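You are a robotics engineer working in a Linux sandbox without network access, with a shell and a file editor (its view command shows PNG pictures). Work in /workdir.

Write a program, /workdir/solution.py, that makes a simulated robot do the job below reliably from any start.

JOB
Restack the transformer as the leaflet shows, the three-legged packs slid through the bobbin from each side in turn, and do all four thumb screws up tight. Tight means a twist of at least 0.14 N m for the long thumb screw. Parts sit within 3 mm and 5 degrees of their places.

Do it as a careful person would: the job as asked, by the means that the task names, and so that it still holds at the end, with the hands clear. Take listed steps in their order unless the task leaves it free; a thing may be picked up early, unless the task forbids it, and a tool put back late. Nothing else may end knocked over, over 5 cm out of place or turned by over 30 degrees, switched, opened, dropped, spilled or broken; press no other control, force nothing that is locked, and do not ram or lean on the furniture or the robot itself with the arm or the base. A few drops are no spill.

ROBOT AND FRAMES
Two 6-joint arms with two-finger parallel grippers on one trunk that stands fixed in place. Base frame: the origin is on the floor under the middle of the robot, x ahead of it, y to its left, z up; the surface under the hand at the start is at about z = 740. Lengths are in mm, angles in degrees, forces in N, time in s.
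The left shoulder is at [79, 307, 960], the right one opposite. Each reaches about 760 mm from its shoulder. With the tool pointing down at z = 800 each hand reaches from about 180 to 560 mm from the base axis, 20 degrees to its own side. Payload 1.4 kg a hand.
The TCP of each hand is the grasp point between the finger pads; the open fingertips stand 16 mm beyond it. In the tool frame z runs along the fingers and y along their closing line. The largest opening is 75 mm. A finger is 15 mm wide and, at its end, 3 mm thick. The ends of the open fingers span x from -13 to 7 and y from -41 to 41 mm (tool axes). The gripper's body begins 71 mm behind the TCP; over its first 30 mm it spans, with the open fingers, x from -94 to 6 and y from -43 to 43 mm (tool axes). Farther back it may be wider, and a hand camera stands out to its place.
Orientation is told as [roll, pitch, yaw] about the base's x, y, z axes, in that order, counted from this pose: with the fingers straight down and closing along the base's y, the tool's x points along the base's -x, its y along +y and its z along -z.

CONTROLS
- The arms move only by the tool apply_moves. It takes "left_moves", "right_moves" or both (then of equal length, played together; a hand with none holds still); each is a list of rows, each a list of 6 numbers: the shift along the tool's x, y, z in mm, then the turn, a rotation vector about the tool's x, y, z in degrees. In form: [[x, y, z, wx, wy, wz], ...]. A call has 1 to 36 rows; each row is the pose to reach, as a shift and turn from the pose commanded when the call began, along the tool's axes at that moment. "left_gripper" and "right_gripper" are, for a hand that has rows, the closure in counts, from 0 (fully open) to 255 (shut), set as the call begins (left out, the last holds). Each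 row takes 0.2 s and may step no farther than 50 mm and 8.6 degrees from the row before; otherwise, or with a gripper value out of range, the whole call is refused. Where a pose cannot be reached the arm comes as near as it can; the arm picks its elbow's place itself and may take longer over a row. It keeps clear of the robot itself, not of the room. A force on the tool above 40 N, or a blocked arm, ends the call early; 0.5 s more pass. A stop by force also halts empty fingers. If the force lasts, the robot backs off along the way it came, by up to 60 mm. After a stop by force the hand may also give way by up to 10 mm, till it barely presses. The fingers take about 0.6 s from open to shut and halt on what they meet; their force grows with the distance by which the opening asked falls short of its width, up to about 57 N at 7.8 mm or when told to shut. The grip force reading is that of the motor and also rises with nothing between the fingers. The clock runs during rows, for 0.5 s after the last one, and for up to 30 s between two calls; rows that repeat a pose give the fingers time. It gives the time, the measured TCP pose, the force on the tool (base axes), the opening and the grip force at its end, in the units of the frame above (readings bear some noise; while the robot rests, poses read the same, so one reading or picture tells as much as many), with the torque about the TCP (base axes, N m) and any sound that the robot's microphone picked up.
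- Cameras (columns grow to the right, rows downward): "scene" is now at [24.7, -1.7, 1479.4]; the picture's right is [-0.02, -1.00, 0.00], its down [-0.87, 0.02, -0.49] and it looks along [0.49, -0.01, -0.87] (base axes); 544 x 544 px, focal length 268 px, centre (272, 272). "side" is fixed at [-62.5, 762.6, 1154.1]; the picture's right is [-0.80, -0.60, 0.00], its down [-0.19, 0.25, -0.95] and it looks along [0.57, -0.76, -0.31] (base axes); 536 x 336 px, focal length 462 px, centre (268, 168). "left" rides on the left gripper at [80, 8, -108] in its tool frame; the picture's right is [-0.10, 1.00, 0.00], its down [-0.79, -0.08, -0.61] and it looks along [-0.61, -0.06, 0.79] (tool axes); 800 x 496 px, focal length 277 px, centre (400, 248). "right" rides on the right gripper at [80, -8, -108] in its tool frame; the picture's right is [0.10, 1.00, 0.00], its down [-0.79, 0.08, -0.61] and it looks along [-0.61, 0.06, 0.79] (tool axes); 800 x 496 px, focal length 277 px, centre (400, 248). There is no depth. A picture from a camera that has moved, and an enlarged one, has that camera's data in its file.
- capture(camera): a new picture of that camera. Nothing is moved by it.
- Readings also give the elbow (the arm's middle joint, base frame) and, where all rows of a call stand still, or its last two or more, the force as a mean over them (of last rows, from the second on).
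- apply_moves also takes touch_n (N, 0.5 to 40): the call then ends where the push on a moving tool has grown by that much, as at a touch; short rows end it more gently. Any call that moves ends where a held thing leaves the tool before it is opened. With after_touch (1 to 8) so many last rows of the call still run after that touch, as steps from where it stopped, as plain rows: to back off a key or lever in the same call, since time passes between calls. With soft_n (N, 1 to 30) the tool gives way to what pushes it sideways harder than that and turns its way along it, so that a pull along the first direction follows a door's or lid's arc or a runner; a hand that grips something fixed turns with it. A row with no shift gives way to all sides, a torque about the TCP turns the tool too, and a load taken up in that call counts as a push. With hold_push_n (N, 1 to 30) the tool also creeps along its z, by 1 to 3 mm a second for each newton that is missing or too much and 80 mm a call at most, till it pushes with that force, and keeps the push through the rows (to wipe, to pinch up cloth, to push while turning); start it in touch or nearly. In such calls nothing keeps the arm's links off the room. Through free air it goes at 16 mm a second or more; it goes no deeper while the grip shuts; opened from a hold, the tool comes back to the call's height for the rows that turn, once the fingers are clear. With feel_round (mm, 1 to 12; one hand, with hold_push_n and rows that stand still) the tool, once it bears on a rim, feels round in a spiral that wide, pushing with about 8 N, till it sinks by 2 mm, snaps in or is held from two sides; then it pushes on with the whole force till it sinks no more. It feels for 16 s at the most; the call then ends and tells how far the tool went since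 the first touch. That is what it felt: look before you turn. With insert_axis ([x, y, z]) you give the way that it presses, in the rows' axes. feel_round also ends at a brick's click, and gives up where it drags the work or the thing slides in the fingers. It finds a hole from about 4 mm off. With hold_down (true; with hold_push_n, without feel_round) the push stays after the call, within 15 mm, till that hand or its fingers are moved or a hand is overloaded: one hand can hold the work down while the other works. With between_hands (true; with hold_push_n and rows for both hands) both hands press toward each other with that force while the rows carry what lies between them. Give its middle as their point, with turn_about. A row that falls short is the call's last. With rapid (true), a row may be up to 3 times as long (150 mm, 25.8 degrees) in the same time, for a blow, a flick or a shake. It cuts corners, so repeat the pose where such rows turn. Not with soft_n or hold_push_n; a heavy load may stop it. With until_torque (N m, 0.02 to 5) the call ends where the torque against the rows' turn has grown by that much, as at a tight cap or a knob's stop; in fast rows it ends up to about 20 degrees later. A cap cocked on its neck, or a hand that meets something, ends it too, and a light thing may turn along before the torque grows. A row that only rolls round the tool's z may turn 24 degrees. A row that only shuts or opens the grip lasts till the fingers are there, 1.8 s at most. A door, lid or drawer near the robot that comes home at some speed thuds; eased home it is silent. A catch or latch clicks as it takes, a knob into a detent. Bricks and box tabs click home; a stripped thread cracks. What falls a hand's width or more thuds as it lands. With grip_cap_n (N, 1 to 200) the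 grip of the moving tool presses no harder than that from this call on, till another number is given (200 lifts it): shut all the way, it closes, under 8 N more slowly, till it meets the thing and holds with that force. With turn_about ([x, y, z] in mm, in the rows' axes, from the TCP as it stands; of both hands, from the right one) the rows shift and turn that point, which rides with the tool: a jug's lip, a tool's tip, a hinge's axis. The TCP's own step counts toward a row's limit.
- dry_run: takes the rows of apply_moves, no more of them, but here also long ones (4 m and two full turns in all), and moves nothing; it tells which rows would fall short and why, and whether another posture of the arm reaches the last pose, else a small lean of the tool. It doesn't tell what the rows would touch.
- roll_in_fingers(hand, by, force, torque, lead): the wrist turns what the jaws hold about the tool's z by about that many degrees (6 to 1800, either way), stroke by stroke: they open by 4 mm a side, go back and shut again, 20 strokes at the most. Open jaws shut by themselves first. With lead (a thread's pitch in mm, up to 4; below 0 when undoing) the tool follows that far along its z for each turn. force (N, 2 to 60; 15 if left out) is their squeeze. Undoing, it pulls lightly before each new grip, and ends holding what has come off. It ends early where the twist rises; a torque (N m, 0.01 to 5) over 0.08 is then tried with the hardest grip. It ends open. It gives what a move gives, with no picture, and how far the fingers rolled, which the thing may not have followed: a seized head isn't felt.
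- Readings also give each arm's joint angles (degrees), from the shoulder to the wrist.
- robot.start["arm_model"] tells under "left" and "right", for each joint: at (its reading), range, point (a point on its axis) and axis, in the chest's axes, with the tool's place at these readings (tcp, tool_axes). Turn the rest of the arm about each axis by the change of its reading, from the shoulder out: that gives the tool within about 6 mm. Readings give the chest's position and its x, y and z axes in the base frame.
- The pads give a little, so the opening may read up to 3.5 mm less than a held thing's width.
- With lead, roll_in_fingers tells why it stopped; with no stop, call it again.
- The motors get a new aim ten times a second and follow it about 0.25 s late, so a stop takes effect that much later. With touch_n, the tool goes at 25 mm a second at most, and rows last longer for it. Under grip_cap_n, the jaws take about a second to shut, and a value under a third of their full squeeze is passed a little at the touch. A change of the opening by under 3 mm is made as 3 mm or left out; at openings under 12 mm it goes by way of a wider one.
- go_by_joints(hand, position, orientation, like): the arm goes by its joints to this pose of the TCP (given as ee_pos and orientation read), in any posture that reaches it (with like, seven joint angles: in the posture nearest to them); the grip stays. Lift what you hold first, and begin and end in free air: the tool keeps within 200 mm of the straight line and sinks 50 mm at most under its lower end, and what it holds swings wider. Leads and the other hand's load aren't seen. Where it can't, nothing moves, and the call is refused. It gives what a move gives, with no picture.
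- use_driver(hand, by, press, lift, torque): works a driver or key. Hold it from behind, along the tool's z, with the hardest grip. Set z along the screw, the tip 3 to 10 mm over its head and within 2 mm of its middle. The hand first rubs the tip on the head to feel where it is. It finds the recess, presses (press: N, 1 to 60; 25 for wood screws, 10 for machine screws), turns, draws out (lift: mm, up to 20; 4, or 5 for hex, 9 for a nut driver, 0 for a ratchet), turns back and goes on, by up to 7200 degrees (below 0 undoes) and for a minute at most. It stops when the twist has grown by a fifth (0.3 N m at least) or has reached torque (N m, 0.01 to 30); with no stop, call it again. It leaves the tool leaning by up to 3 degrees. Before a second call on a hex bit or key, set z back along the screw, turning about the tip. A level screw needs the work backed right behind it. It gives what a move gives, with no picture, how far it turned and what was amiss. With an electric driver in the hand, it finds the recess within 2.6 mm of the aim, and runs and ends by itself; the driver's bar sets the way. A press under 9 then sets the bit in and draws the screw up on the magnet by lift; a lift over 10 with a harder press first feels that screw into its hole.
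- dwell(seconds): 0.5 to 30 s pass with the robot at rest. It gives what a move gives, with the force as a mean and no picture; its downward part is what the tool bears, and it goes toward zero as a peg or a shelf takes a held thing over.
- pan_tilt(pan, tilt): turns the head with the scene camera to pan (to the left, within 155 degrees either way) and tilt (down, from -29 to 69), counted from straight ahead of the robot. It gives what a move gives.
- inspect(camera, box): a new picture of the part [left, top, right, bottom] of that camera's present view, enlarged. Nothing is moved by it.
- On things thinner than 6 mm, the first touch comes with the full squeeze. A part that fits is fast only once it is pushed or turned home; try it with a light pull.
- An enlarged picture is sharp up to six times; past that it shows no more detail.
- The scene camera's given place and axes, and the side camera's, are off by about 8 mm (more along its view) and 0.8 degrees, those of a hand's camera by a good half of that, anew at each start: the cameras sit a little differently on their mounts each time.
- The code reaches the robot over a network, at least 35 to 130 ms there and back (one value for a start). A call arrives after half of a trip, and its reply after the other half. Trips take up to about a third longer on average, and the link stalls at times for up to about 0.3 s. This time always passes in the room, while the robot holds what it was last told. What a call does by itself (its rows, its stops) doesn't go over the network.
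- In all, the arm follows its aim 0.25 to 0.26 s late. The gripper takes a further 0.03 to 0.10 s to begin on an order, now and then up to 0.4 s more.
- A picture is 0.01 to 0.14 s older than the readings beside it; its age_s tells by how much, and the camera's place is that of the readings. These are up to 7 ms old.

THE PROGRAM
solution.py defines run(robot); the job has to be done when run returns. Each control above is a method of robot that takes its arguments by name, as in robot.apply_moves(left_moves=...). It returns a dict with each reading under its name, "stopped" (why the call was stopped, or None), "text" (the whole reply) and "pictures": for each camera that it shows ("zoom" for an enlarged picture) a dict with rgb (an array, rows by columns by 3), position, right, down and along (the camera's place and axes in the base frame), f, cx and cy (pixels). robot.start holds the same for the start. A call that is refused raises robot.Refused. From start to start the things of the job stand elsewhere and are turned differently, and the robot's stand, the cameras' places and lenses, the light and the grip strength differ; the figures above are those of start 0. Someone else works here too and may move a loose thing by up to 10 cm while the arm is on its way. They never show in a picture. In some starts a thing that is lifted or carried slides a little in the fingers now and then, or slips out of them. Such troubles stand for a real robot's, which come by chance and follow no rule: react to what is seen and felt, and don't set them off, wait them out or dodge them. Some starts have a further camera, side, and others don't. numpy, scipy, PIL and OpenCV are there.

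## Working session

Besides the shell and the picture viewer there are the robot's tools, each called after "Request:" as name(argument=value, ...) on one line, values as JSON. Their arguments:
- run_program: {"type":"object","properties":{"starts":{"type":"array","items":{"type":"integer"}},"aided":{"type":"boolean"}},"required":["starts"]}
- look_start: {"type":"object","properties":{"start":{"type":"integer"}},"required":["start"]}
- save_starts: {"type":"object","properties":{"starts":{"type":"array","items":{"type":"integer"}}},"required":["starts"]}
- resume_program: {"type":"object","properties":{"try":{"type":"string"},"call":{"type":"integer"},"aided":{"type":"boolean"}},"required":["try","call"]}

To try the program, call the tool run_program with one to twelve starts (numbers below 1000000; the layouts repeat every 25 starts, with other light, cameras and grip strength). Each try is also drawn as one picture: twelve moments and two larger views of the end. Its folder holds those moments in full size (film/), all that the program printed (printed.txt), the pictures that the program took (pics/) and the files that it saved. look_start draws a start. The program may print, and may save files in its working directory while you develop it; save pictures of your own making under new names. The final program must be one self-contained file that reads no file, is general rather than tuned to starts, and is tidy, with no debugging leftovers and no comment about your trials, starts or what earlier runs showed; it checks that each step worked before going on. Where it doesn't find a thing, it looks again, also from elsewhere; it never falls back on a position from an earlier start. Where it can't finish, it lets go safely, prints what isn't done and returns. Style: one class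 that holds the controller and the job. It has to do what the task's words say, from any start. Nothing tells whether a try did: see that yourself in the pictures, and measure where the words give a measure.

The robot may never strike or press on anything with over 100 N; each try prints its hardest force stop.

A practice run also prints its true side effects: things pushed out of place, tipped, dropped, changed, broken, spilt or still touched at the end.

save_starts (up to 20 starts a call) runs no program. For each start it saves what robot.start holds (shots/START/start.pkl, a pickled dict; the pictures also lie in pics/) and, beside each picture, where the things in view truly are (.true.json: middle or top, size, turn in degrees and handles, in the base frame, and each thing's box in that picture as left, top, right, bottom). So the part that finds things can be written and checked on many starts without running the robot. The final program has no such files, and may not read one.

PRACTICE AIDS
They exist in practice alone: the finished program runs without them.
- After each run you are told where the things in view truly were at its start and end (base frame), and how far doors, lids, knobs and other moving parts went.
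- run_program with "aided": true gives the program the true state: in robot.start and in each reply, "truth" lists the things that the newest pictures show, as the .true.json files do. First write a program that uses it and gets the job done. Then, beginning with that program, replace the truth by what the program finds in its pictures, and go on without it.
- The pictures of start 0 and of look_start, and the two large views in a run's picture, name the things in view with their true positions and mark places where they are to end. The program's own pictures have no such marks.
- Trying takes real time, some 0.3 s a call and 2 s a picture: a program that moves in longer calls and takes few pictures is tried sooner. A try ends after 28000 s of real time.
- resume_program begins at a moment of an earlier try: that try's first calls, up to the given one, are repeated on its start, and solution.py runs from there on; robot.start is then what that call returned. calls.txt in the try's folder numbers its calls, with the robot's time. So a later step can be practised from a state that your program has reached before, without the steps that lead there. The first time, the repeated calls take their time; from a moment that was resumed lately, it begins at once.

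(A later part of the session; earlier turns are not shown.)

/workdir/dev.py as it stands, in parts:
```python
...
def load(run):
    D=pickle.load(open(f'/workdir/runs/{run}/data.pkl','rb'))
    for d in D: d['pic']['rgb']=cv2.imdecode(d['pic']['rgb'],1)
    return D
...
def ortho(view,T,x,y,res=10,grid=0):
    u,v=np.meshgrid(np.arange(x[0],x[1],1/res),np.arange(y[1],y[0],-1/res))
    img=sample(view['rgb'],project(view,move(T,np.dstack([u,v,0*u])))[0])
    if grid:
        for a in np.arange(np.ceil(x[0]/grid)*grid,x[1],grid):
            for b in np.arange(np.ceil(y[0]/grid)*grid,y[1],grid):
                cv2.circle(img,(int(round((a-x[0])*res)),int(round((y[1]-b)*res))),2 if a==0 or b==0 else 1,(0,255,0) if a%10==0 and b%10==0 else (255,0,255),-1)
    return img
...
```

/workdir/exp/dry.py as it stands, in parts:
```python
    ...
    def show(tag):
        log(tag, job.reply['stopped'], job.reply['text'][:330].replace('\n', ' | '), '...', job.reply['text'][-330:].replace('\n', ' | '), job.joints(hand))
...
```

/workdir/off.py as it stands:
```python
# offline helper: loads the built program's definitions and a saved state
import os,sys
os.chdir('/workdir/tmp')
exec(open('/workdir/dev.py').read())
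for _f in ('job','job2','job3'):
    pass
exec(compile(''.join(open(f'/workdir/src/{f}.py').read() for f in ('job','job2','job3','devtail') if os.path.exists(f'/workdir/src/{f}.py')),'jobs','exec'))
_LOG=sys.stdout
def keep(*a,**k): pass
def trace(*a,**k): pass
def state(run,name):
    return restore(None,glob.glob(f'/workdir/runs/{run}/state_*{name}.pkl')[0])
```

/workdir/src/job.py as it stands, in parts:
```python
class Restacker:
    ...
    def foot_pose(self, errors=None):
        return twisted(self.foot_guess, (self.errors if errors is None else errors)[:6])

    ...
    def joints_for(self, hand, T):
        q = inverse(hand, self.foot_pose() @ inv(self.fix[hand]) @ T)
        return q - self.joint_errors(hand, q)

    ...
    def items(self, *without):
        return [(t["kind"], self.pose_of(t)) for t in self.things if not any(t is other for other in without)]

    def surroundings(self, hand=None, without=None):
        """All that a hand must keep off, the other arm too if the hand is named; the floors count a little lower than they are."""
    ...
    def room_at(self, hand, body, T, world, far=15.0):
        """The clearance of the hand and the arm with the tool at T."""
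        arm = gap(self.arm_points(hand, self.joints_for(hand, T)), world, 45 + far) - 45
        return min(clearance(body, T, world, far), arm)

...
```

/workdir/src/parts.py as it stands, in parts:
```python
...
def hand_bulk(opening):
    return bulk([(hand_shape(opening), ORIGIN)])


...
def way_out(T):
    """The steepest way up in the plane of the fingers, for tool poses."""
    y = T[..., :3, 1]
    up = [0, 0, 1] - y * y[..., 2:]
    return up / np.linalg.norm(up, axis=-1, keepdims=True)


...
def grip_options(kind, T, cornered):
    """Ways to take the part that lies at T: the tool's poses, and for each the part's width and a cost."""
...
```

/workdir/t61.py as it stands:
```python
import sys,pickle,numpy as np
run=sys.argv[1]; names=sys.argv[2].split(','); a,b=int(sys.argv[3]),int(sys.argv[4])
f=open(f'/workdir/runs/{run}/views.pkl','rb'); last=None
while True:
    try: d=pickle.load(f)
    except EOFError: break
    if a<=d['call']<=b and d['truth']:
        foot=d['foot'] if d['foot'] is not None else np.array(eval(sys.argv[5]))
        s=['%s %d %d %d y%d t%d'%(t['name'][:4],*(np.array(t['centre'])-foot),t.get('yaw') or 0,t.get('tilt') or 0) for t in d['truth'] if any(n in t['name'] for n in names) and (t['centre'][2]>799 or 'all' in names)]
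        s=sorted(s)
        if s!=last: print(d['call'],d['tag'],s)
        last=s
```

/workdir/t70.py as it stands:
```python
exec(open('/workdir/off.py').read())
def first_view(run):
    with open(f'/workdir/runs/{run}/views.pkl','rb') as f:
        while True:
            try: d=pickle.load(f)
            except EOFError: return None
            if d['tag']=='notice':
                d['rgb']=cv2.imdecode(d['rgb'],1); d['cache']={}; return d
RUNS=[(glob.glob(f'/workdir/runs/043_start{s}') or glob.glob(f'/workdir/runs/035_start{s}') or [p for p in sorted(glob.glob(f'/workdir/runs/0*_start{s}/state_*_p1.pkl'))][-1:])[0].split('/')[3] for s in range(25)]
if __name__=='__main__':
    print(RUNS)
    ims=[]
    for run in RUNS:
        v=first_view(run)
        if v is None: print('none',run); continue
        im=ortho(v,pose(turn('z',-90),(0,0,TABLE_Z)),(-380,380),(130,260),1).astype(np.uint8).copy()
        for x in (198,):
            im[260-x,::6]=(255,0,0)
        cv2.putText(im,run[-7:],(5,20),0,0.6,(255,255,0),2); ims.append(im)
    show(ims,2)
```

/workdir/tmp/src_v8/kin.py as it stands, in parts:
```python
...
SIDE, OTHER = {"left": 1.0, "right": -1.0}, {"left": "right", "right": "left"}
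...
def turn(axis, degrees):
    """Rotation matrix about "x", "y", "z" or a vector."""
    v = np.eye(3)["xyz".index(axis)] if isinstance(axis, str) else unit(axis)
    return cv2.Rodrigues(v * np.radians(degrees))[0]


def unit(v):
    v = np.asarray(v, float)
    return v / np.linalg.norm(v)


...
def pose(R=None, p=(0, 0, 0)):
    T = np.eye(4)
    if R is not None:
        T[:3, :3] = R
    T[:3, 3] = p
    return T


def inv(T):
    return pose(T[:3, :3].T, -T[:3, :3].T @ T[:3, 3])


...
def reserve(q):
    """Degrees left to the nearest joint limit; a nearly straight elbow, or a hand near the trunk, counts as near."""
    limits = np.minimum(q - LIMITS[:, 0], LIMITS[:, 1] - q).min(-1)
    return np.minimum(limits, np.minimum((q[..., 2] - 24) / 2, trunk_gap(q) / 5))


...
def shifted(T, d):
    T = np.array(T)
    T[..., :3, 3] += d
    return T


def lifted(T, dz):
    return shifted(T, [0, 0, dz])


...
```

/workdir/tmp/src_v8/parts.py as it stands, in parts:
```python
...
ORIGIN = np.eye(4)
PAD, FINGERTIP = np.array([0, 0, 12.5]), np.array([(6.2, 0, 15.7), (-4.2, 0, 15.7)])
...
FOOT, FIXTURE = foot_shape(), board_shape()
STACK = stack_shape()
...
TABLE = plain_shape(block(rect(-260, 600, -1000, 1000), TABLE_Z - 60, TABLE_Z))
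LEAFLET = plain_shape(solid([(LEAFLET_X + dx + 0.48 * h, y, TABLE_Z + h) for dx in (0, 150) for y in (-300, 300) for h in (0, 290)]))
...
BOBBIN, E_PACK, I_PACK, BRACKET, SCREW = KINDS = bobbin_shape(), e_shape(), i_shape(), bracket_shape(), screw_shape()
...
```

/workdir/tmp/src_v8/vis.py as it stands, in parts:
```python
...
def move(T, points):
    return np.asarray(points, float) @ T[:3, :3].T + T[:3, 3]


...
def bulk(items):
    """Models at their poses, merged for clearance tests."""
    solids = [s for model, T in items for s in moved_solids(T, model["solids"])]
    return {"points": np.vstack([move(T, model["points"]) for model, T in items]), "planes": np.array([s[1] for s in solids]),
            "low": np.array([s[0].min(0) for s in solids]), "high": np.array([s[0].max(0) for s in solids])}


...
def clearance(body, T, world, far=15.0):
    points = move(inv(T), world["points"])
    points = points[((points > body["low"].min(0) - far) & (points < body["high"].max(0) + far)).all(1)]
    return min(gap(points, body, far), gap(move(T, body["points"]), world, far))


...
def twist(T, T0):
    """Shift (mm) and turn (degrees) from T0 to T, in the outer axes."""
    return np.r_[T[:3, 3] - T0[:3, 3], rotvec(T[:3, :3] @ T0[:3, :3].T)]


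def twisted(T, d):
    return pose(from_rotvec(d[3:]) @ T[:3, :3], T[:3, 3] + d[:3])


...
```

View /workdir/tmp/a.png

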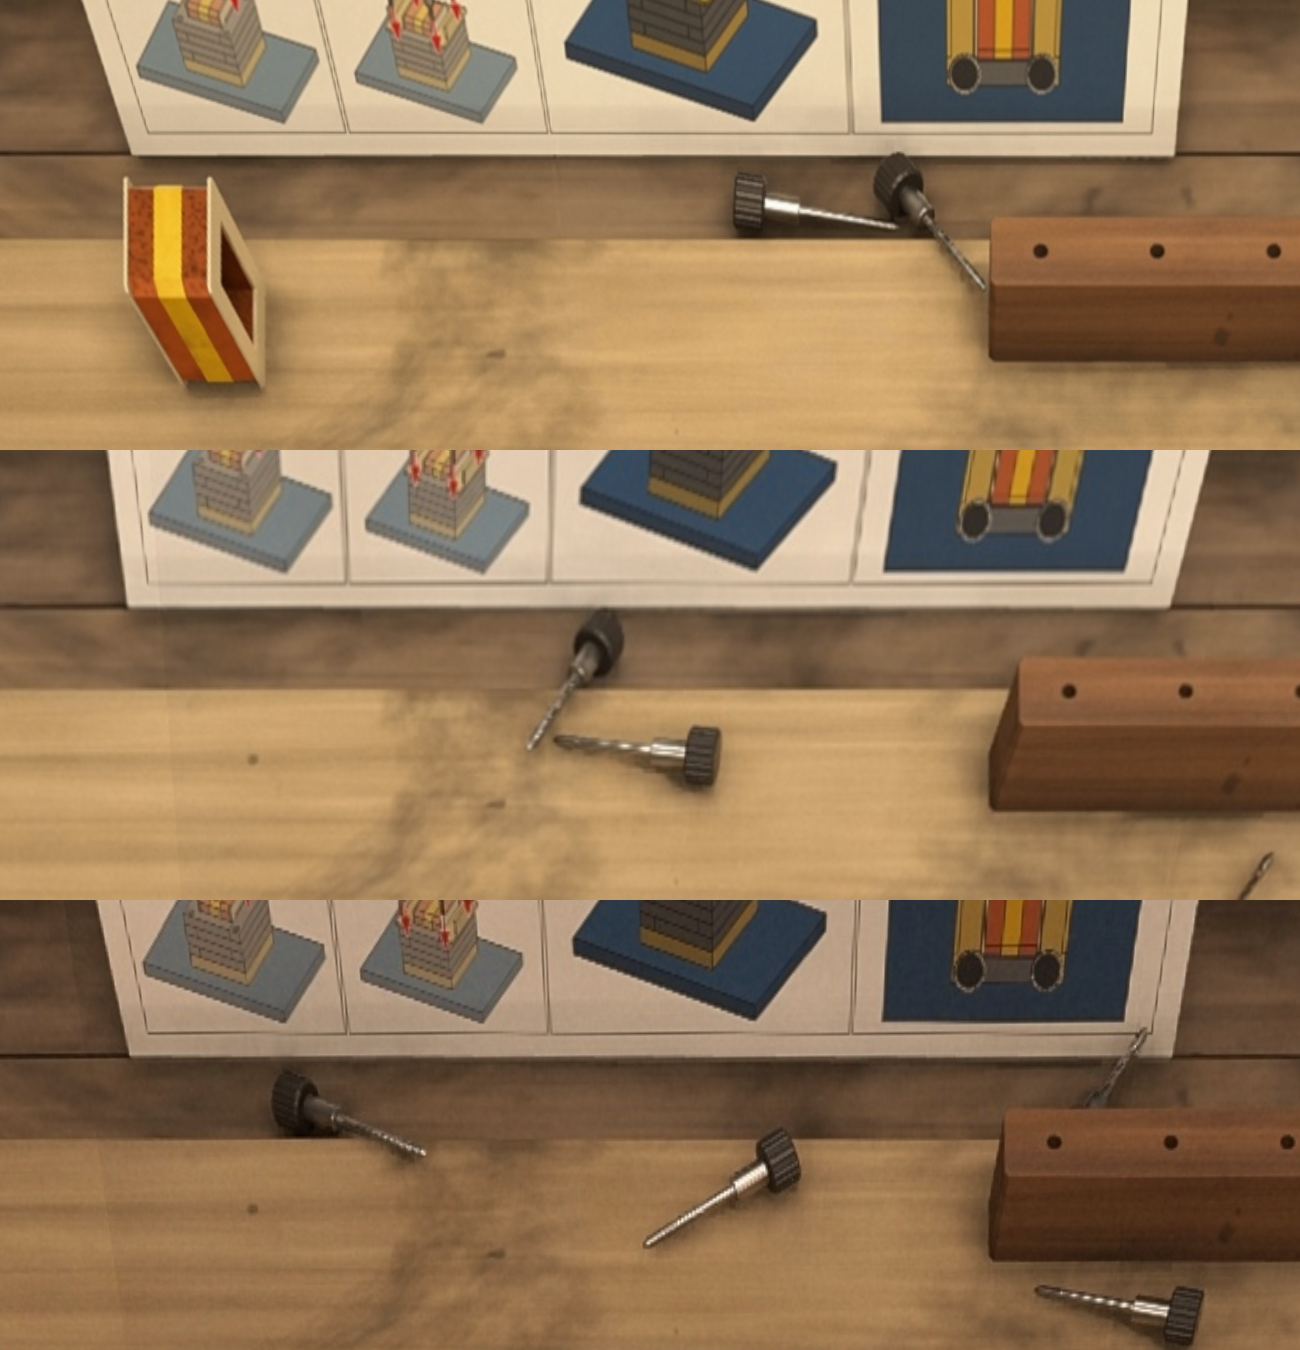

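```bash
cd /workdir && cat > t75.py <<'E'
exec(open('/workdir/t70.py').read().split("if __name__")[0])
import pickle
log=lambda *a:None
def setup(s):
    run=RUNS[s]; job=state(run,'p1')
    things,job.leaflet=pickle.load(open(f'first_{run}.pkl','rb'))
    job.things=[dict(t,kind=KINDS[t['kind']]) for t in things]
    job.things=[t for t in job.things if t['kind'] is SCREW]; job.work=STACK
    return job
if __name__=='__main__':
  for s in map(int,sys.argv[1:]):
    job=setup(s); print('layout',s,job.foot_pose()[:3,3].round(),twist(job.leaflet,ORIGIN)[[0,1,5]].round())
    for t in job.things:
        if t['T'][0,3]<125: continue
        print(' screw head',t['T'][:3,3].round(1),'axis',t['T'][:3,2].round(2))
        picks,widths,costs=grip_options(SCREW,t['T'],True); world=job.surroundings(without=t)
        parts={'table':bulk([(TABLE,lifted(job.board,-1))]),'board':bulk([(FIXTURE,lifted(job.board,-1))]),'leaf':bulk([(LEAFLET,job.leaflet)]),'work':bulk([(job.work,ORIGIN)]),'others':bulk(job.items(t))}
        for hand in SIDE:
            q=job.joints_for(hand,picks); r=np.minimum(reserve(q),reserve(job.joints_for(hand,shifted(picks,40*way_out(picks))))+3)
            for w in (18,12,8,4):
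                idx=np.flatnonzero((r>2)&(widths==w))
                if not len(idx): continue
                rooms=np.array([min(job.room_at(hand,hand_bulk(int(w)+6),shifted(picks[i],d*way_out(picks[i])),world,6) for d in (0,14,34)) for i in idx])
                k=np.argmax(rooms+0.01*r[idx]); i=idx[k]
                lim={n:round(min(clearance(hand_bulk(int(w)+6),shifted(picks[i],d*way_out(picks[i])),b,6) for d in (0,14,34)),1) for n,b in parts.items()}
                print('   ',hand,'w',w,'able',len(idx),(r[idx]>4).sum(),'ok',(rooms>1.2).sum(),((rooms>1.2)&(r[idx]>4)).sum(),'best',rooms[k].round(1),'res',r[i].round(1),'z',picks[i][:3,2].round(2),lim)
E
timeout 550 python3 t75.py 18 19 23
```

```text
layout 18 [465. 124. 773.] [188.   0.   0.]
 screw head [156.2 -39.3 -21.7] axis [0.04 0.98 0.18]
    left w 18 able 51 48 ok 0 0 best -1.4 res 5.2 z [ 0.18 -0.45 -0.87] {'table': 6, 'board': -1.4, 'leaf': 6, 'work': 6, 'others': 6}
    left w 12 able 186 185 ok 25 25 best 6.0 res 12.8 z [ 0.63  0.25 -0.74] {'table': 6, 'board': 6, 'leaf': 6, 'work': 6, 'others': 6}
    left w 8 able 46 44 ok 0 0 best -0.1 res 6.9 z [ 0.15 -0.57 -0.81] {'table': 6, 'board': -0.1, 'leaf': 6, 'work': 6, 'others': 6}
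    left w 4 able 39 35 ok 0 0 best 0.3 res 5.4 z [ 0.15 -0.57 -0.81] {'table': 3.9, 'board': 0.3, 'leaf': 6, 'work': 6, 'others': 6}
    right w 18 able 6 6 ok 0 0 best -8.1 res 5.4 z [ 0.45  0.5  -0.74] {'table': 3.1, 'board': -8.1, 'leaf': 6, 'work': 6, 'others': 6}
    right w 12 able 48 44 ok 0 0 best -1.3 res 7.1 z [ 0.7   0.26 -0.67] {'table': 6, 'board': 6, 'leaf': 6, 'work': -1.3, 'others': 6}
    right w 8 able 8 8 ok 0 0 best -9.5 res 10.0 z [ 0.45  0.5  -0.74] {'table': 4.5, 'board': -9.5, 'leaf': 6, 'work': 6, 'others': 6}
    right w 4 able 11 11 ok 0 0 best -4.1 res 4.3 z [ 0.47  0.38 -0.8 ] {'table': 2.4, 'board': -4.1, 'leaf': 6, 'work': 6, 'others': 6}
layout 19 [517. -62. 775.] [188.   0.   0.]
 screw head [165.6  20.3 -24.6] axis [ 0.86 -0.5  -0.1 ]
    left w 8 able 10 10 ok 0 0 best -2.4 res 6.1 z [ 0.81 -0.17 -0.57] {'table': -2.4, 'board': -2.1, 'leaf': 6, 'work': 0.3, 'others': 2.2}
    left w 4 able 15 15 ok 0 0 best -1.1 res 4.8 z [ 0.5  -0.48 -0.72] {'table': 6, 'board': -1.1, 'leaf': 6, 'work': 6, 'others': -1.1}
    right w 18 able 6 6 ok 0 0 best -0.1 res 7.5 z [ 0.68  0.02 -0.73] {'table': 0.1, 'board': -0.1, 'leaf': 6, 'work': 3.1, 'others': 4.9}
    right w 12 able 27 24 ok 0 0 best -2.0 res 3.6 z [ 0.49  0.65 -0.59] {'table': -1.1, 'board': -2.0, 'leaf': 6, 'work': 6, 'others': 6}
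    right w 8 able 10 7 ok 0 0 best -2.0 res 4.0 z [ 0.6   0.11 -0.79] {'table': 5.7, 'board': -2.0, 'leaf': 6, 'work': 6, 'others': 6}
    right w 4 able 15 12 ok 0 0 best -1.5 res 4.1 z [ 0.66 -0.2  -0.72] {'table': 6, 'board': -1.1, 'leaf': 6, 'work': 4.8, 'others': -1.5}
layout 23 [522.  20. 774.] [188.   4.   0.]
 screw head [127.1 -50.7 -11.2] axis [ 0.41 -0.9   0.16]
    left w 18 able 8 6 ok 1 0 best 1.6 res 3.6 z [ 0.61 -0.3  -0.73] {'table': 6, 'board': 1.6, 'leaf': 6, 'work': 4.3, 'others': 6}
    left w 12 able 16 15 ok 0 0 best -1.8 res 4.4 z [ 0.78  0.04 -0.63] {'table': 6, 'board': 6, 'leaf': 6, 'work': -1.8, 'others': 6}
    left w 8 able 10 10 ok 2 2 best 5.5 res 8.3 z [ 0.46 -0.52 -0.72] {'table': 6, 'board': 5.5, 'leaf': 6, 'work': 6, 'others': 6}
    left w 4 able 14 14 ok 3 3 best 4.3 res 7.0 z [ 0.32 -0.7  -0.64] {'table': 6, 'board': 4.3, 'leaf': 6, 'work': 6, 'others': 6}
    right w 18 able 16 10 ok 6 4 best 1.6 res 5.5 z [ 0.31  0.38 -0.87] {'table': 6, 'board': 1.6, 'leaf': 6, 'work': 4.8, 'others': 6}
    right w 12 able 141 137 ok 73 69 best 6.0 res 22.3 z [ 0.67  0.39 -0.63] {'table': 6, 'board': 6, 'leaf': 6, 'work': 6, 'others': 6}
    right w 8 able 15 12 ok 12 10 best 3.4 res 5.9 z [ 0.31  0.38 -0.87] {'table': 6, 'board': 3.4, 'leaf': 6, 'work': 5.5, 'others': 6}
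    right w 4 able 13 9 ok 5 4 best 1.7 res 2.8 z [ 0.42  0.2  -0.89] {'table': 6, 'board': 1.7, 'leaf': 6, 'work': 6, 'others': 6}
 screw head [160.  141.8 -24. ] axis [ 0.45  0.86 -0.26]
    left w 18 able 19 18 ok 0 0 best -2.0 res 6.7 z [ 0.36 -0.32 -0.88] {'table': 0.9, 'board': -2.0, 'leaf': 6, 'work': 6, 'others': 6}
    left w 12 able 99 97 ok 30 28 best 6.0 res 16.1 z [ 0.64 -0.32 -0.7 ] {'table': 6, 'board': 6, 'leaf': 6, 'work': 6, 'others': 6}
    left w 8 able 23 21 ok 0 0 best -0.5 res 10.3 z [ 0.54  0.4  -0.74] {'table': 6, 'board': -0.5, 'leaf': 6, 'work': 6, 'others': 6}
    left w 4 able 27 24 ok 12 12 best 5.1 res 11.9 z [ 0.41 -0.19 -0.89] {'table': 6, 'board': 5.1, 'leaf': 6, 'work': 6, 'others': 6}
```

```bash
cd /workdir && cat > t76.py <<'E'
exec(open('/workdir/t75.py').read().split("if __name__")[0])
CASES=[(18,[167.8,-101,-24.8,-24.4,93.5,22]),(18,[157,-39.5,-24.5,-62,66,70]),(19,[165.5,22,-24.4,26,96,-22]),(23,[166.4,-6.8,-24.6,34.2,91.5,-30.4]),
       (23,[159.4,148.3,-24.6,-49,86,44.5]),(23,[135.5,-174.9,-11.8,-84.4,27.2,121.4])]
def opts(T):
    out=[]
    for z,w,depths in ((0,18,(5.5,3.5,2)),(-14.5,8,(3,1.5)),(-26,4,(2,1)),(-35,4,(2,1)),(-44,4,(2,1)),(-52,4,(2,1))):
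        for skew in (0,15,-15,30,-30):
            for roll in (0,14,-14,28,-28,42,-42):
                closing=turn('z',skew)@turn(T[:3,2],roll)@unit(np.cross([0,0,1],T[:3,2]))
                down=unit(closing*closing[2]-[0,0,1])
                for y in (closing,-closing):
                    for pitch in range(-58,47,8):
                        R=np.array([np.cross(y,down),y,down]).T@turn('y',pitch); lowest=((FINGERTIP-PAD)@R.T@down).max()
                        for d in depths: out.append((pose(R,move(T,(0,0,z))-R@PAD+(d-lowest)*down),w,z,skew,roll,pitch,d))
    return out
if __name__=='__main__':
  for s,tw in [CASES[int(a)] for a in sys.argv[1:]]:
    job=setup(s); T=twisted(ORIGIN,np.array(tw,float)); job.things=[]; world=job.surroundings()
    print('layout',s,T[:3,3],T[:3,2].round(2))
    O=opts(T); picks=np.array([o[0] for o in O])
    for hand in SIDE:
        r=np.minimum(reserve(job.joints_for(hand,picks)),reserve(job.joints_for(hand,shifted(picks,40*way_out(picks))))+3)
        idx=np.flatnonzero(r>4)
        rooms=np.array([min(job.room_at(hand,hand_bulk(int(O[i][1])+(6 if O[i][3]==0 else 10)),shifted(picks[i],d*way_out(picks[i])),world,6) for d in (0,14,34)) for i in idx])
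        print('  ',hand,len(idx),(rooms>1.2).sum(),(rooms>0).sum())
        seen=set()
        for k in np.argsort(-rooms)[:400]:
            key=O[idx[k]][2],abs(O[idx[k]][3]),O[idx[k]][6]
            if rooms[k]>0.5 and key not in seen and len(seen)<9: seen.add(key); print('      ',O[idx[k]][1:],rooms[k].round(1),r[idx[k]].round())
E
(timeout 550 python3 t76.py 0 1 2 > tmp/o1.txt &  timeout 550 python3 t76.py 3 4 5 > tmp/o2.txt; wait); cat tmp/o1.txt tmp/o2.txt
```

```text
Traceback (most recent call last):
Traceback (most recent call last):
  File "/workdir/t76.py", line 1, in <module>
    exec(open('/workdir/t75.py').read().split("if __name__")[0])
    ~~~~^^^^^^^^^^^^^^^^^^^^^^^^^^^^^^^^^^^^^^^^^^^^^^^^^^^^^^^^
  File "<string>", line 1
    exec(open('/workdir/t70.py').read().split("
                                              ^
SyntaxError: unterminated string literal (detected at line 1)
  File "/workdir/t76.py", line 1, in <module>
    exec(open('/workdir/t75.py').read().split("if __name__")[0])
    ~~~~^^^^^^^^^^^^^^^^^^^^^^^^^^^^^^^^^^^^^^^^^^^^^^^^^^^^^^^^
  File "<string>", line 1
    exec(open('/workdir/t70.py').read().split("
                                              ^
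SyntaxError: unterminated string literal (detected at line 1)
```

```bash
cd /workdir && sed -i '1s/.*/exec(open("\/workdir\/t75.py").read().split("\\nif __name__")[0])/' t76.py && (timeout 550 python3 t76.py 0 1 2 > tmp/o1.txt &  timeout 550 python3 t76.py 3 4 5 > tmp/o2.txt; wait); cat tmp/o1.txt tmp/o2.txt
```

```text
layout 18 [ 167.8 -101.   -24.8] [ 0.87  0.49 -0.1 ]
   left 2005 16 39
       (18, 0, -30, -14, -34, 2) 4.0 10.0
       (18, 0, -15, -14, -34, 2) 4.0 9.0
       (8, -14.5, -30, -14, -34, 1.5) 2.5 13.0
       (18, 0, -15, -14, -34, 3.5) 2.5 9.0
       (18, 0, -30, -14, -34, 3.5) 2.5 10.0
       (8, -14.5, -30, -14, -34, 3) 1.7 13.0
       (18, 0, 0, -28, -18, 2) 1.3 10.0
       (18, 0, -30, -14, -34, 5.5) 0.6 10.0
       (18, 0, -15, -14, -34, 5.5) 0.6 9.0
   right 1539 19 31
       (18, 0, 0, 0, -42, 2) 6.0 9.0
       (18, 0, -15, 0, -42, 2) 6.0 7.0
       (18, 0, -15, 0, -42, 3.5) 5.3 7.0
       (18, 0, 0, 0, -42, 3.5) 4.9 9.0
       (8, -14.5, -15, 14, -34, 1.5) 3.8 6.0
       (18, 0, -15, 0, -42, 5.5) 3.3 7.0
       (18, 0, 0, 0, -42, 5.5) 3.3 9.0
       (8, -14.5, 0, 14, -42, 1.5) 3.0 15.0
       (8, -14.5, -15, 14, -34, 3) 2.9 6.0
layout 18 [157.  -39.5 -24.5] [0.06 0.99 0.11]
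   left 2491 0 6
       (4, -26, 0, -14, -34, 1) 0.7 6.0
       (4, -26, 0, -14, -34, 2) 0.5 6.0
   right 1039 0 0
layout 19 [165.5  22.  -24.4] [ 0.86 -0.5  -0.15]
   left 834 25 47
       (4, -52, 0, 0, -42, 1) 5.1 9.0
       (4, -52, 15, 0, -42, 1) 5.1 7.0
       (4, -52, -15, 0, -42, 2) 4.1 6.0
       (4, -52, 0, 0, -42, 2) 4.1 9.0
       (4, -44, 0, 0, -42, 1) 3.9 5.0
       (4, -44, 0, 0, -42, 2) 2.9 5.0
       (4, -52, -30, 14, -42, 1) 2.8 12.0
       (4, -35, 0, 0, -50, 1) 1.9 14.0
       (4, -52, -30, 14, -42, 2) 1.8 12.0
   right 1234 7 34
       (4, -52, 0, 14, -42, 1) 3.3 5.0
       (4, -52, 15, 14, -42, 1) 2.8 13.0
       (4, -52, 0, 14, -42, 2) 2.3 4.0
       (4, -52, 15, 14, -42, 2) 1.8 13.0
       (4, -44, 15, 14, -42, 1) 1.6 12.0
       (4, -52, -30, 28, -2, 1) 0.8 5.0
       (4, -44, 15, 14, -42, 2) 0.6 12.0
layout 23 [166.4  -6.8 -24.6] [ 0.75 -0.65 -0.11]
   left 1019 6 21
       (4, -52, 15, 0, -42, 1) 2.7 14.0
       (4, -52, 0, 0, -42, 1) 2.7 12.0
       (4, -44, 0, 0, -42, 1) 1.8 9.0
       (4, -44, 15, 0, -42, 1) 1.8 11.0
       (4, -52, 0, 0, -42, 2) 1.7 12.0
       (4, -52, 15, 0, -42, 2) 1.7 14.0
       (4, -35, 15, 0, -42, 1) 0.9 8.0
       (4, -44, 0, 0, -42, 2) 0.8 9.0
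       (4, -44, 15, 0, -42, 2) 0.8 12.0
   right 709 0 0
layout 23 [159.4 148.3 -24.6] [ 0.51  0.86 -0.1 ]
   left 2130 0 0
   right 28 0 0
layout 23 [ 135.5 -174.9  -11.8] [-0.76  0.55  0.35]
   left 0 0 0
   right 2084 3 11
       (4, -52, 30, 0, -42, 1) 2.7 12.0
       (4, -52, 30, 0, -42, 2) 1.7 12.0
       (4, -26, 30, 0, -34, 1) 1.1 4.0
       (4, -44, 30, -14, -34, 1) 0.7 9.0
       (4, -26, 30, 0, -34, 2) 0.5 5.0
```

```bash
cd /workdir && grep -n "^def " src/vis.py && sed -n '/^def solid/,/^def make_view/p' src/vis.py | head -150
```

```text
7:def move(T, points):
11:def rect(x0, x1, y0, y1):
15:def circle(x, y, r, n=12):
20:def solid(points, grow=-0.2):
27:def block(outline, z0, z1, grow=-0.2):
31:def moved_solids(T, solids):
35:def line(a, b, n1, n2, weight=1.0, gap=2.0):
43:def prism(outline, z0, z1, top=1.0, bottom=0.5, upright=0.5, gap=2.0):
56:def ring(x, y, z, r, up=1.0, weight=1.0, n=12):
63:def moved_edges(T, E):
68:def rim(z, r, slants, weight, n):
76:def shape(edges, solids, rounds=(), **traits):
83:def bulk(items):
90:def gap(points, body, far):
99:def clearance(body, T, world, far=15.0):
105:def in_line(solids, eye, centre, radius):
116:def hidden(points, eye, solids):
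129:def seen_edges(model, T, view):
153:def camera_pose(picture):
158:def make_view(picture, T, cover=()):
165:def tints(rgb):
171:def crop(view, centre, radius, cover=()):
182:def project(view, points):
187:def ray_of(view, uv):
192:def on_level(view, uv, z):
197:def slopes(image, blur):
204:def sample(image, uv):
209:def strength(g):
213:def edge_geometry(view, T, E):
221:def edge_offsets(view, uv, normal, reach):
240:def twist(T, T0):
245:def twisted(T, d):
249:def refine(model, T, views, spread, prior=None, reaches=(1.6, 1.0, 0.6, 0.4, 0.3)):
286:def evidence(fit):
291:def trusted(fit):
296:def polish(model, fit, views, spread, prior):
304:def coarse_maps(view, scale):
319:def shifted_sum(maps, which, uv, weight, radius):
330:def outline_mask(view, solids, scale=1.0):
340:def scale_for(view, point, grain):
347:def colour_map(view, colour, scale):
360:def colour_shares(model, T, view, scale, radius):
374:def search(model, guesses, view, radius, level=False, grain=0.6, keep=3):
402:def blobs(view, colour, size, point, known=()):
def solid(points, grow=-0.2):
    """Convex body round the points, as its corners and a fixed number of planes."""
    planes = np.unique(np.round(ConvexHull(points).equations, 5), axis=0)
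    planes[:, 3] -= grow
    return np.asarray(points, float), np.resize(planes, (FACES, 4))


def block(outline, z0, z1, grow=-0.2):
    return solid([(x, y, z) for x, y in outline for z in (z0, z1)], grow)


def moved_solids(T, solids):
    return [(move(T, corners), planes @ inv(T)) for corners, planes in solids]


def line(a, b, n1, n2, weight=1.0, gap=2.0):
    """Samples along an edge: point, direction, the two faces' normals, weight (under zero if it shows only as an outline)."""
    a, b = np.array(a, float), np.array(b, float)
    n = max(int(np.linalg.norm(b - a) / gap), 1)
    points = a + (b - a) * ((np.arange(n) + 0.5) / n)[:, None]
    return np.c_[points, np.tile(np.r_[unit(b - a), n1, n2, weight], (n, 1))]


def prism(outline, z0, z1, top=1.0, bottom=0.5, upright=0.5, gap=2.0):
    """Edge samples of an upright prism; a clockwise outline makes a hole."""
    P = np.array(outline, float)
    normals = [np.r_[unit([b[1] - a[1], a[0] - b[0]]), 0] for a, b in zip(P, np.roll(P, -1, 0))]
    rows = []
    for i, (a, b) in enumerate(zip(P, np.roll(P, -1, 0))):
        rows += [line([*a, z1], [*b, z1], normals[i], (0, 0, 1), top, gap),
                 line([*a, z0], [*b, z0], normals[i], (0, 0, -1), bottom, gap),
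                 line([*a, z0], [*a, z1], normals[i], normals[i - 1], upright, gap)]
    rows = np.vstack(rows)
    return rows[rows[:, 12] != 0]


def ring(x, y, z, r, up=1.0, weight=1.0, n=12):
    """Edge samples of a bore's mouth in a level face."""
    P = circle(0, 0, 1, n)
    face = np.tile([0, 0, up], (n, 1))
    return np.c_[P * r + [x, y], np.full(n, z), -P[:, 1], P[:, 0], np.zeros(n), face, face, np.full(n, weight)]


def moved_edges(T, E):
    R = T[:3, :3].T
    return np.c_[move(T, E[:, :3]), E[:, 3:6] @ R, E[:, 6:9] @ R, E[:, 9:12] @ R, E[:, 12]]


def rim(z, r, slants, weight, n):
    """Edge samples round the z axis, between two faces that slant by these degrees from facing outward to facing up."""
    E = ring(0, 0, z, r, 1, weight, n)
    for k, a in zip((6, 9), np.radians(slants)):
        E[:, k:k + 3] = np.c_[E[:, :2] / r * np.cos(a), np.full(n, np.sin(a))]
    return E


def shape(edges, solids, rounds=(), **traits):
    """A model: edges and upright cones (base, both radii, height, weight) to be seen, solids and points that take up room."""
    points = np.vstack([corners for corners, _ in solids] + [E[:, :3] for E in edges])
    points = points[np.unique(np.round(points / 2.5), axis=0, return_index=True)[1]]
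    return {"edges": np.vstack(edges), "solids": list(solids), "rounds": list(rounds), "points": points, **traits}


def bulk(items):
    """Models at their poses, merged for clearance tests."""
    solids = [s for model, T in items for s in moved_solids(T, model["solids"])]
    return {"points": np.vstack([move(T, model["points"]) for model, T in items]), "planes": np.array([s[1] for s in solids]),
            "low": np.array([s[0].min(0) for s in solids]), "high": np.array([s[0].max(0) for s in solids])}


def gap(points, body, far):
    """A lower bound of the distance from the points to the body's solids, far at the most."""
    near = ((points[:, None] > body["low"] - far) & (points[:, None] < body["high"] + far)).all(2)
    if not near.any():
        return far
    points, planes = points[near.any(1)], body["planes"][near.any(0)].reshape(-1, 4)
    return min(far, float((points @ planes[:, :3].T + planes[:, 3]).reshape(len(points), -1, FACES).max(2).min()))


def clearance(body, T, world, far=15.0):
    points = move(inv(T), world["points"])
    points = points[((points > body["low"].min(0) - far) & (points < body["high"].max(0) + far)).all(1)]
    return min(gap(points, body, far), gap(move(T, body["points"]), world, far))


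def in_line(solids, eye, centre, radius):
    """The solids that may stand between the eye and a ball."""
    kept = []
    for item in solids:
        middle = item[0].mean(0)
        share = np.clip((middle - eye) @ (centre - eye) / ((centre - eye) @ (centre - eye)), 0, 1)
        if np.linalg.norm(eye + share * (centre - eye) - middle) < np.linalg.norm(item[0] - middle, axis=1).max() + radius * share:
            kept.append(item)
    return kept


def hidden(points, eye, solids):
    """Which points lie behind one of the solids, seen from the eye."""
    if not len(solids) or not len(points):
        return np.zeros(len(points), bool)
    planes = np.concatenate([s[1] for s in solids])
    a = (points @ planes[:, :3].T + planes[:, 3]).reshape(len(points), -1, FACES)
    b = (planes[:, :3] @ eye + planes[:, 3]).reshape(1, -1, FACES) - a
    t = -a / np.where(np.abs(b) < 1e-9, 1e-9, b)
    enter = np.where(b < 0, t, 0).max(2)
    leave = np.where(b >= 0, t, 1).min(2)
    return (enter < leave).any(1)


def seen_edges(model, T, view):
    """The model's edge samples that the view should show, in the model's frame."""
    eye = move(inv(T), view["T"][:3, 3])
    E = [model["edges"]]
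    for base, r0, r1, height, weight in model["rounds"]:
        sight = eye - base
        tangent = (r0 + (r1 - r0) * sight[2] / height) / max(np.hypot(sight[0], sight[1]), 1)
        for sign in (1, -1) if abs(tangent) < 0.95 else ():
            out = turn("z", bearing(sight) + sign * np.degrees(np.arccos(tangent)))[:, 0]
            E.append(line(base + r0 * out, base + r1 * out + [0, 0, height], unit(sight), out, weight, min(1.2, height / 6)))
    E = np.vstack(E)
    ray = eye - E[:, :3]
    ray /= np.linalg.norm(ray, axis=1)[:, None]
    facing = np.c_[(ray * E[:, 6:9]).sum(1), (ray * E[:, 9:12]).sum(1)]
    E = E[(facing.max(1) > 0.08) & ((E[:, 12] > 0) | (facing.min(1) < 0))]
    E[:, 12] = np.abs(E[:, 12])
    uv, depth = project(view, move(T, E[:, :3]))
    h, w = view["rgb"].shape[:2]
    E = E[(depth > 20) & (uv[:, 0] > 3) & (uv[:, 0] < w - 4) & (uv[:, 1] > 3) & (uv[:, 1] < h - 4)]
    E = E[~hidden(E[:, :3], eye, model["solids"])]
    return E[~hidden(move(T, E[:, :3]), view["T"][:3, 3], view["cover"])]


# ---------------------------------------------------------------- pictures
def camera_pose(picture):
    U, _, V = np.linalg.svd(np.array([picture["right"], picture["down"], picture["along"]], float).T)
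    return pose(U @ V, picture["position"])


def make_view(picture, T, cover=()):
```

```bash
cd /workdir && cat > t77.py <<'E'
exec(open('/workdir/t70.py').read().split("if __name__")[0])
ims=[]
for s,run in enumerate(RUNS):
    job=state(run,'p1'); F=job.foot_pose(); print(s,F[:2,3].round(),end='; ')
    if F[0,3]<430:
        v=first_view(run)
        im=ortho(v,inv(F)@pose(turn('z',-90),(0,0,740)),(-500,500),(120,260),1.3).astype(np.uint8).copy()
        im[int((260-185)*1.3),::6]=(255,0,0)
        cv2.putText(im,'%d %d'%(s,F[0,3]),(5,20),0,0.6,(255,255,0),2); ims.append(im)
show(ims,1)
E
python3 t77.py
```

```text
0 [511.  24.]; 1 [413. -83.]; 2 [524.  36.]; 3 [518.  43.]; 4 [421.  36.]; 5 [414. 115.]; 6 [408.  89.]; 7 [499.  80.]; 8 [418.  29.]; 9 [414. 129.]; 10 [421. -63.]; 11 [451. -27.]; 12 [406.  27.]; 13 [510.  84.]; 14 [419.  70.]; 15 [359. -21.]; 16 [514.  -3.]; 17 [405.  25.]; 18 [465. 124.]; 19 [517. -62.]; 20 [448. -75.]; 21 [519. -23.]; 22 [412. -29.]; 23 [522.  20.]; 24 [506.  85.]; 
```

View /workdir/tmp/a.png

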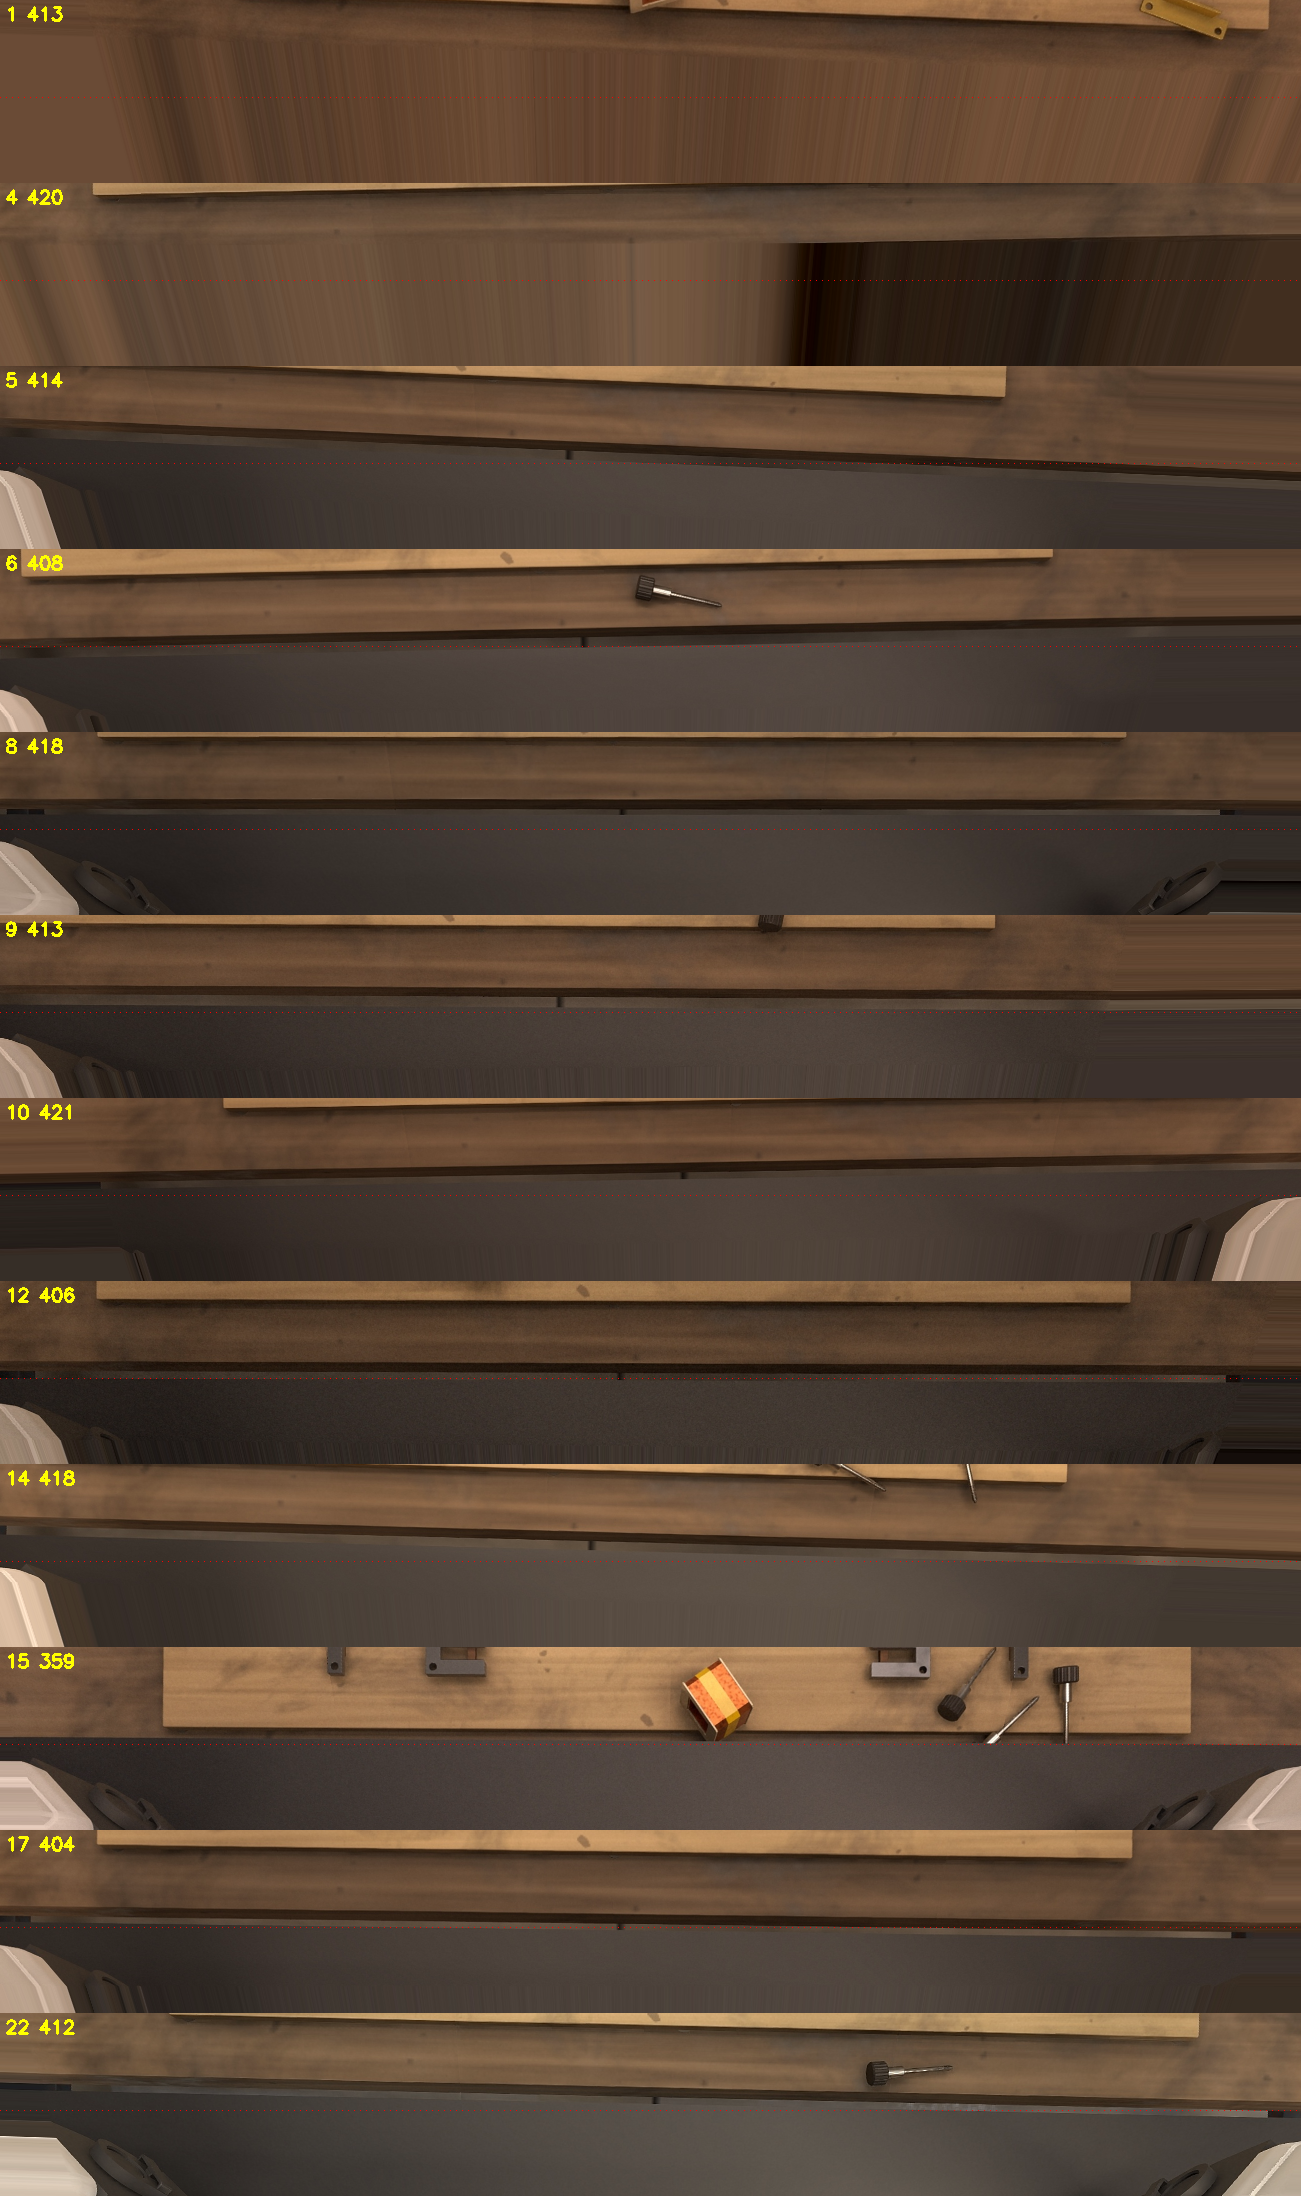

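```bash
cd /workdir && timeout 200 python3 t61.py 043_start15 all,long,woun,clam 0 60 | cut -c1-400 | head -5; grep -n -E "TROUBLE|STEP|ASIDE|CHECK" runs/043_start15/log.txt | cut -c1-200 | head -20; cat sub.py
```

```text
15 notice ['clam 107 -357 -15 y-15 t0', 'clam 28 384 -15 y-107 t0', 'long -128 -221 -16 y-101 t83', 'long -151 -293 -17 y-174 t79', 'long -163 -247 -20 y-164 t100', 'long 181 -225 -28 y152 t83', 'woun -152 -27 5 y125 t0']
26:[ 231 c  45 t 102 cpu  37] CHECKPOINT p1
29:[ 232 c  45 t 102 cpu  38] ASIDE bobbin left 3.9 [-152.22  -26.88    5.      0.13    0.08   35.11] [-50.  37. 105.  41. 112. -86.] [-41.  56.  70.  60.  69.  77.]
39:[ 288 c  61 t 131 cpu  41] STEP bobbin left 0.4 [ 100.02  105.05    6.2    -0.01   -0.14 -119.98] [-33.  49.  74.  57.  92.  87.] [-43.  50.  69.  60.  89. -44.]
66:[ 348 c  85 t 162 cpu  46] CHECKPOINT p2
79:[ 407 c  96 t 188 cpu  66] STEP straight pack right 2.4 [  10.53 -256.76  -11.17    0.      0.      0.14] [ -2.  26. 123.  31.  92.  87.] [ 49.  49.  77.  52.  89. -41.]
102:[ 491 c 115 t 225 cpu  71] CHECKPOINT p3
104:[ 491 c 115 t 225 cpu  71] STEP three-legged pack right 1.0 [  10.8  -167.03  -11.17    0.      0.    179.97] [ 26.  31. 114.  34.  88. -64.] [ 46.  45.  85.  49.  89. -44.]
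136:[ 586 c 142 t 262 cpu  77] CHECKPOINT p4
138:[ 586 c 142 t 262 cpu  77] STEP straight pack right 2.2 [ -94.14 -257.    -11.17    0.      0.      0.53] [ -4.   8. 148.  23.  92.  85.] [ 45.  42.  88.  48.  89. -45.]
160:[ 648 c 162 t 300 cpu  84] CHECKPOINT p5
162:[ 648 c 162 t 300 cpu  84] STEP three-legged pack left 1.0 [ 10.04 165.8  -11.17   0.     0.    -0.02] [-31.  35. 108.  37.  92.  58.] [-49.  51.  72.  56.  92.  40.]
197:[ 736 c 194 t 347 cpu  90] CHECKPOINT p6
207:[ 805 c 207 t 381 cpu 113] STEP straight pack left 1.4 [ 49.9  -17.93   1.11  -1.86  -1.64  90.2 ] [-43.  58.  60.  55.  84. -43.] [-46.  43.  83.  49.  96.  43.]
214:[ 835 c 213 t 399 cpu 120] STEP straight pack left 1.3 [37.43 -0.02  0.83  0.    0.   89.74] [-42.  53.  70.  50.  84. -42.] [-46.  42.  86.  46.  98.  43.]
220:[ 874 c 225 t 423 cpu 123] STEP straight pack left 1.3 [37.43 -0.02  0.83  0.    0.   89.74] [-42.  53.  71.  50.  84. -42.] [-45.  42.  86.  46.  98.  44.]
226:[ 900 c 234 t 436 cpu 125] STEP straight pack left 1.3 [37.43 -0.02  0.83  0.    0.   89.74] [-42.  53.  71.  50.  84. -42.] [-45.  42.  86.  46.  98.  44.]
232:[ 926 c 243 t 448 cpu 127] STEP straight pack left 1.3 [37.43 -0.02  0.83  0.    0.   89.74] [-42.  53.  71.  50.  84. -42.] [-45.  41.  86.  46.  98.  44.]
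238:[ 952 c 252 t 461 cpu 130] STEP straight pack left 1.3 [37.43 -0.02  0.83  0.    0.   89.74] [-42.  53.  71.  50.  84. -42.] [-46.  41.  86.  46.  98.  43.]
245:[ 982 c 261 t 473 cpu 134] STEP straight pack left 1.3 [37.43 -0.02  0.83  0.    0.   89.74] [-42.  53.  71.  50.  84. -42.] [-45.  42.  86.  46.  98.  44.]
252:[1012 c 270 t 488 cpu 138] STEP straight pack left 1.3 [37.43 -0.02  0.83  0.    0.   89.74] [-42.  53.  71.  50.  84. -42.] [-45.  41.  86.  46.  98.  44.]
def sub(path, a, b):
    s = open('/workdir/src/' + path).read()
    assert s.count(a) == 1, (path, s.count(a), a)
    open('/workdir/src/' + path, 'w').write(s.replace(a, b))
def between_marks(path, a, b, new):
    s = open('/workdir/src/' + path).read()
    i = s.index(a)
    j = s.index(b, i) if b else len(s)
    open('/workdir/src/' + path, 'w').write(s[:i] + new + s[j:])
```

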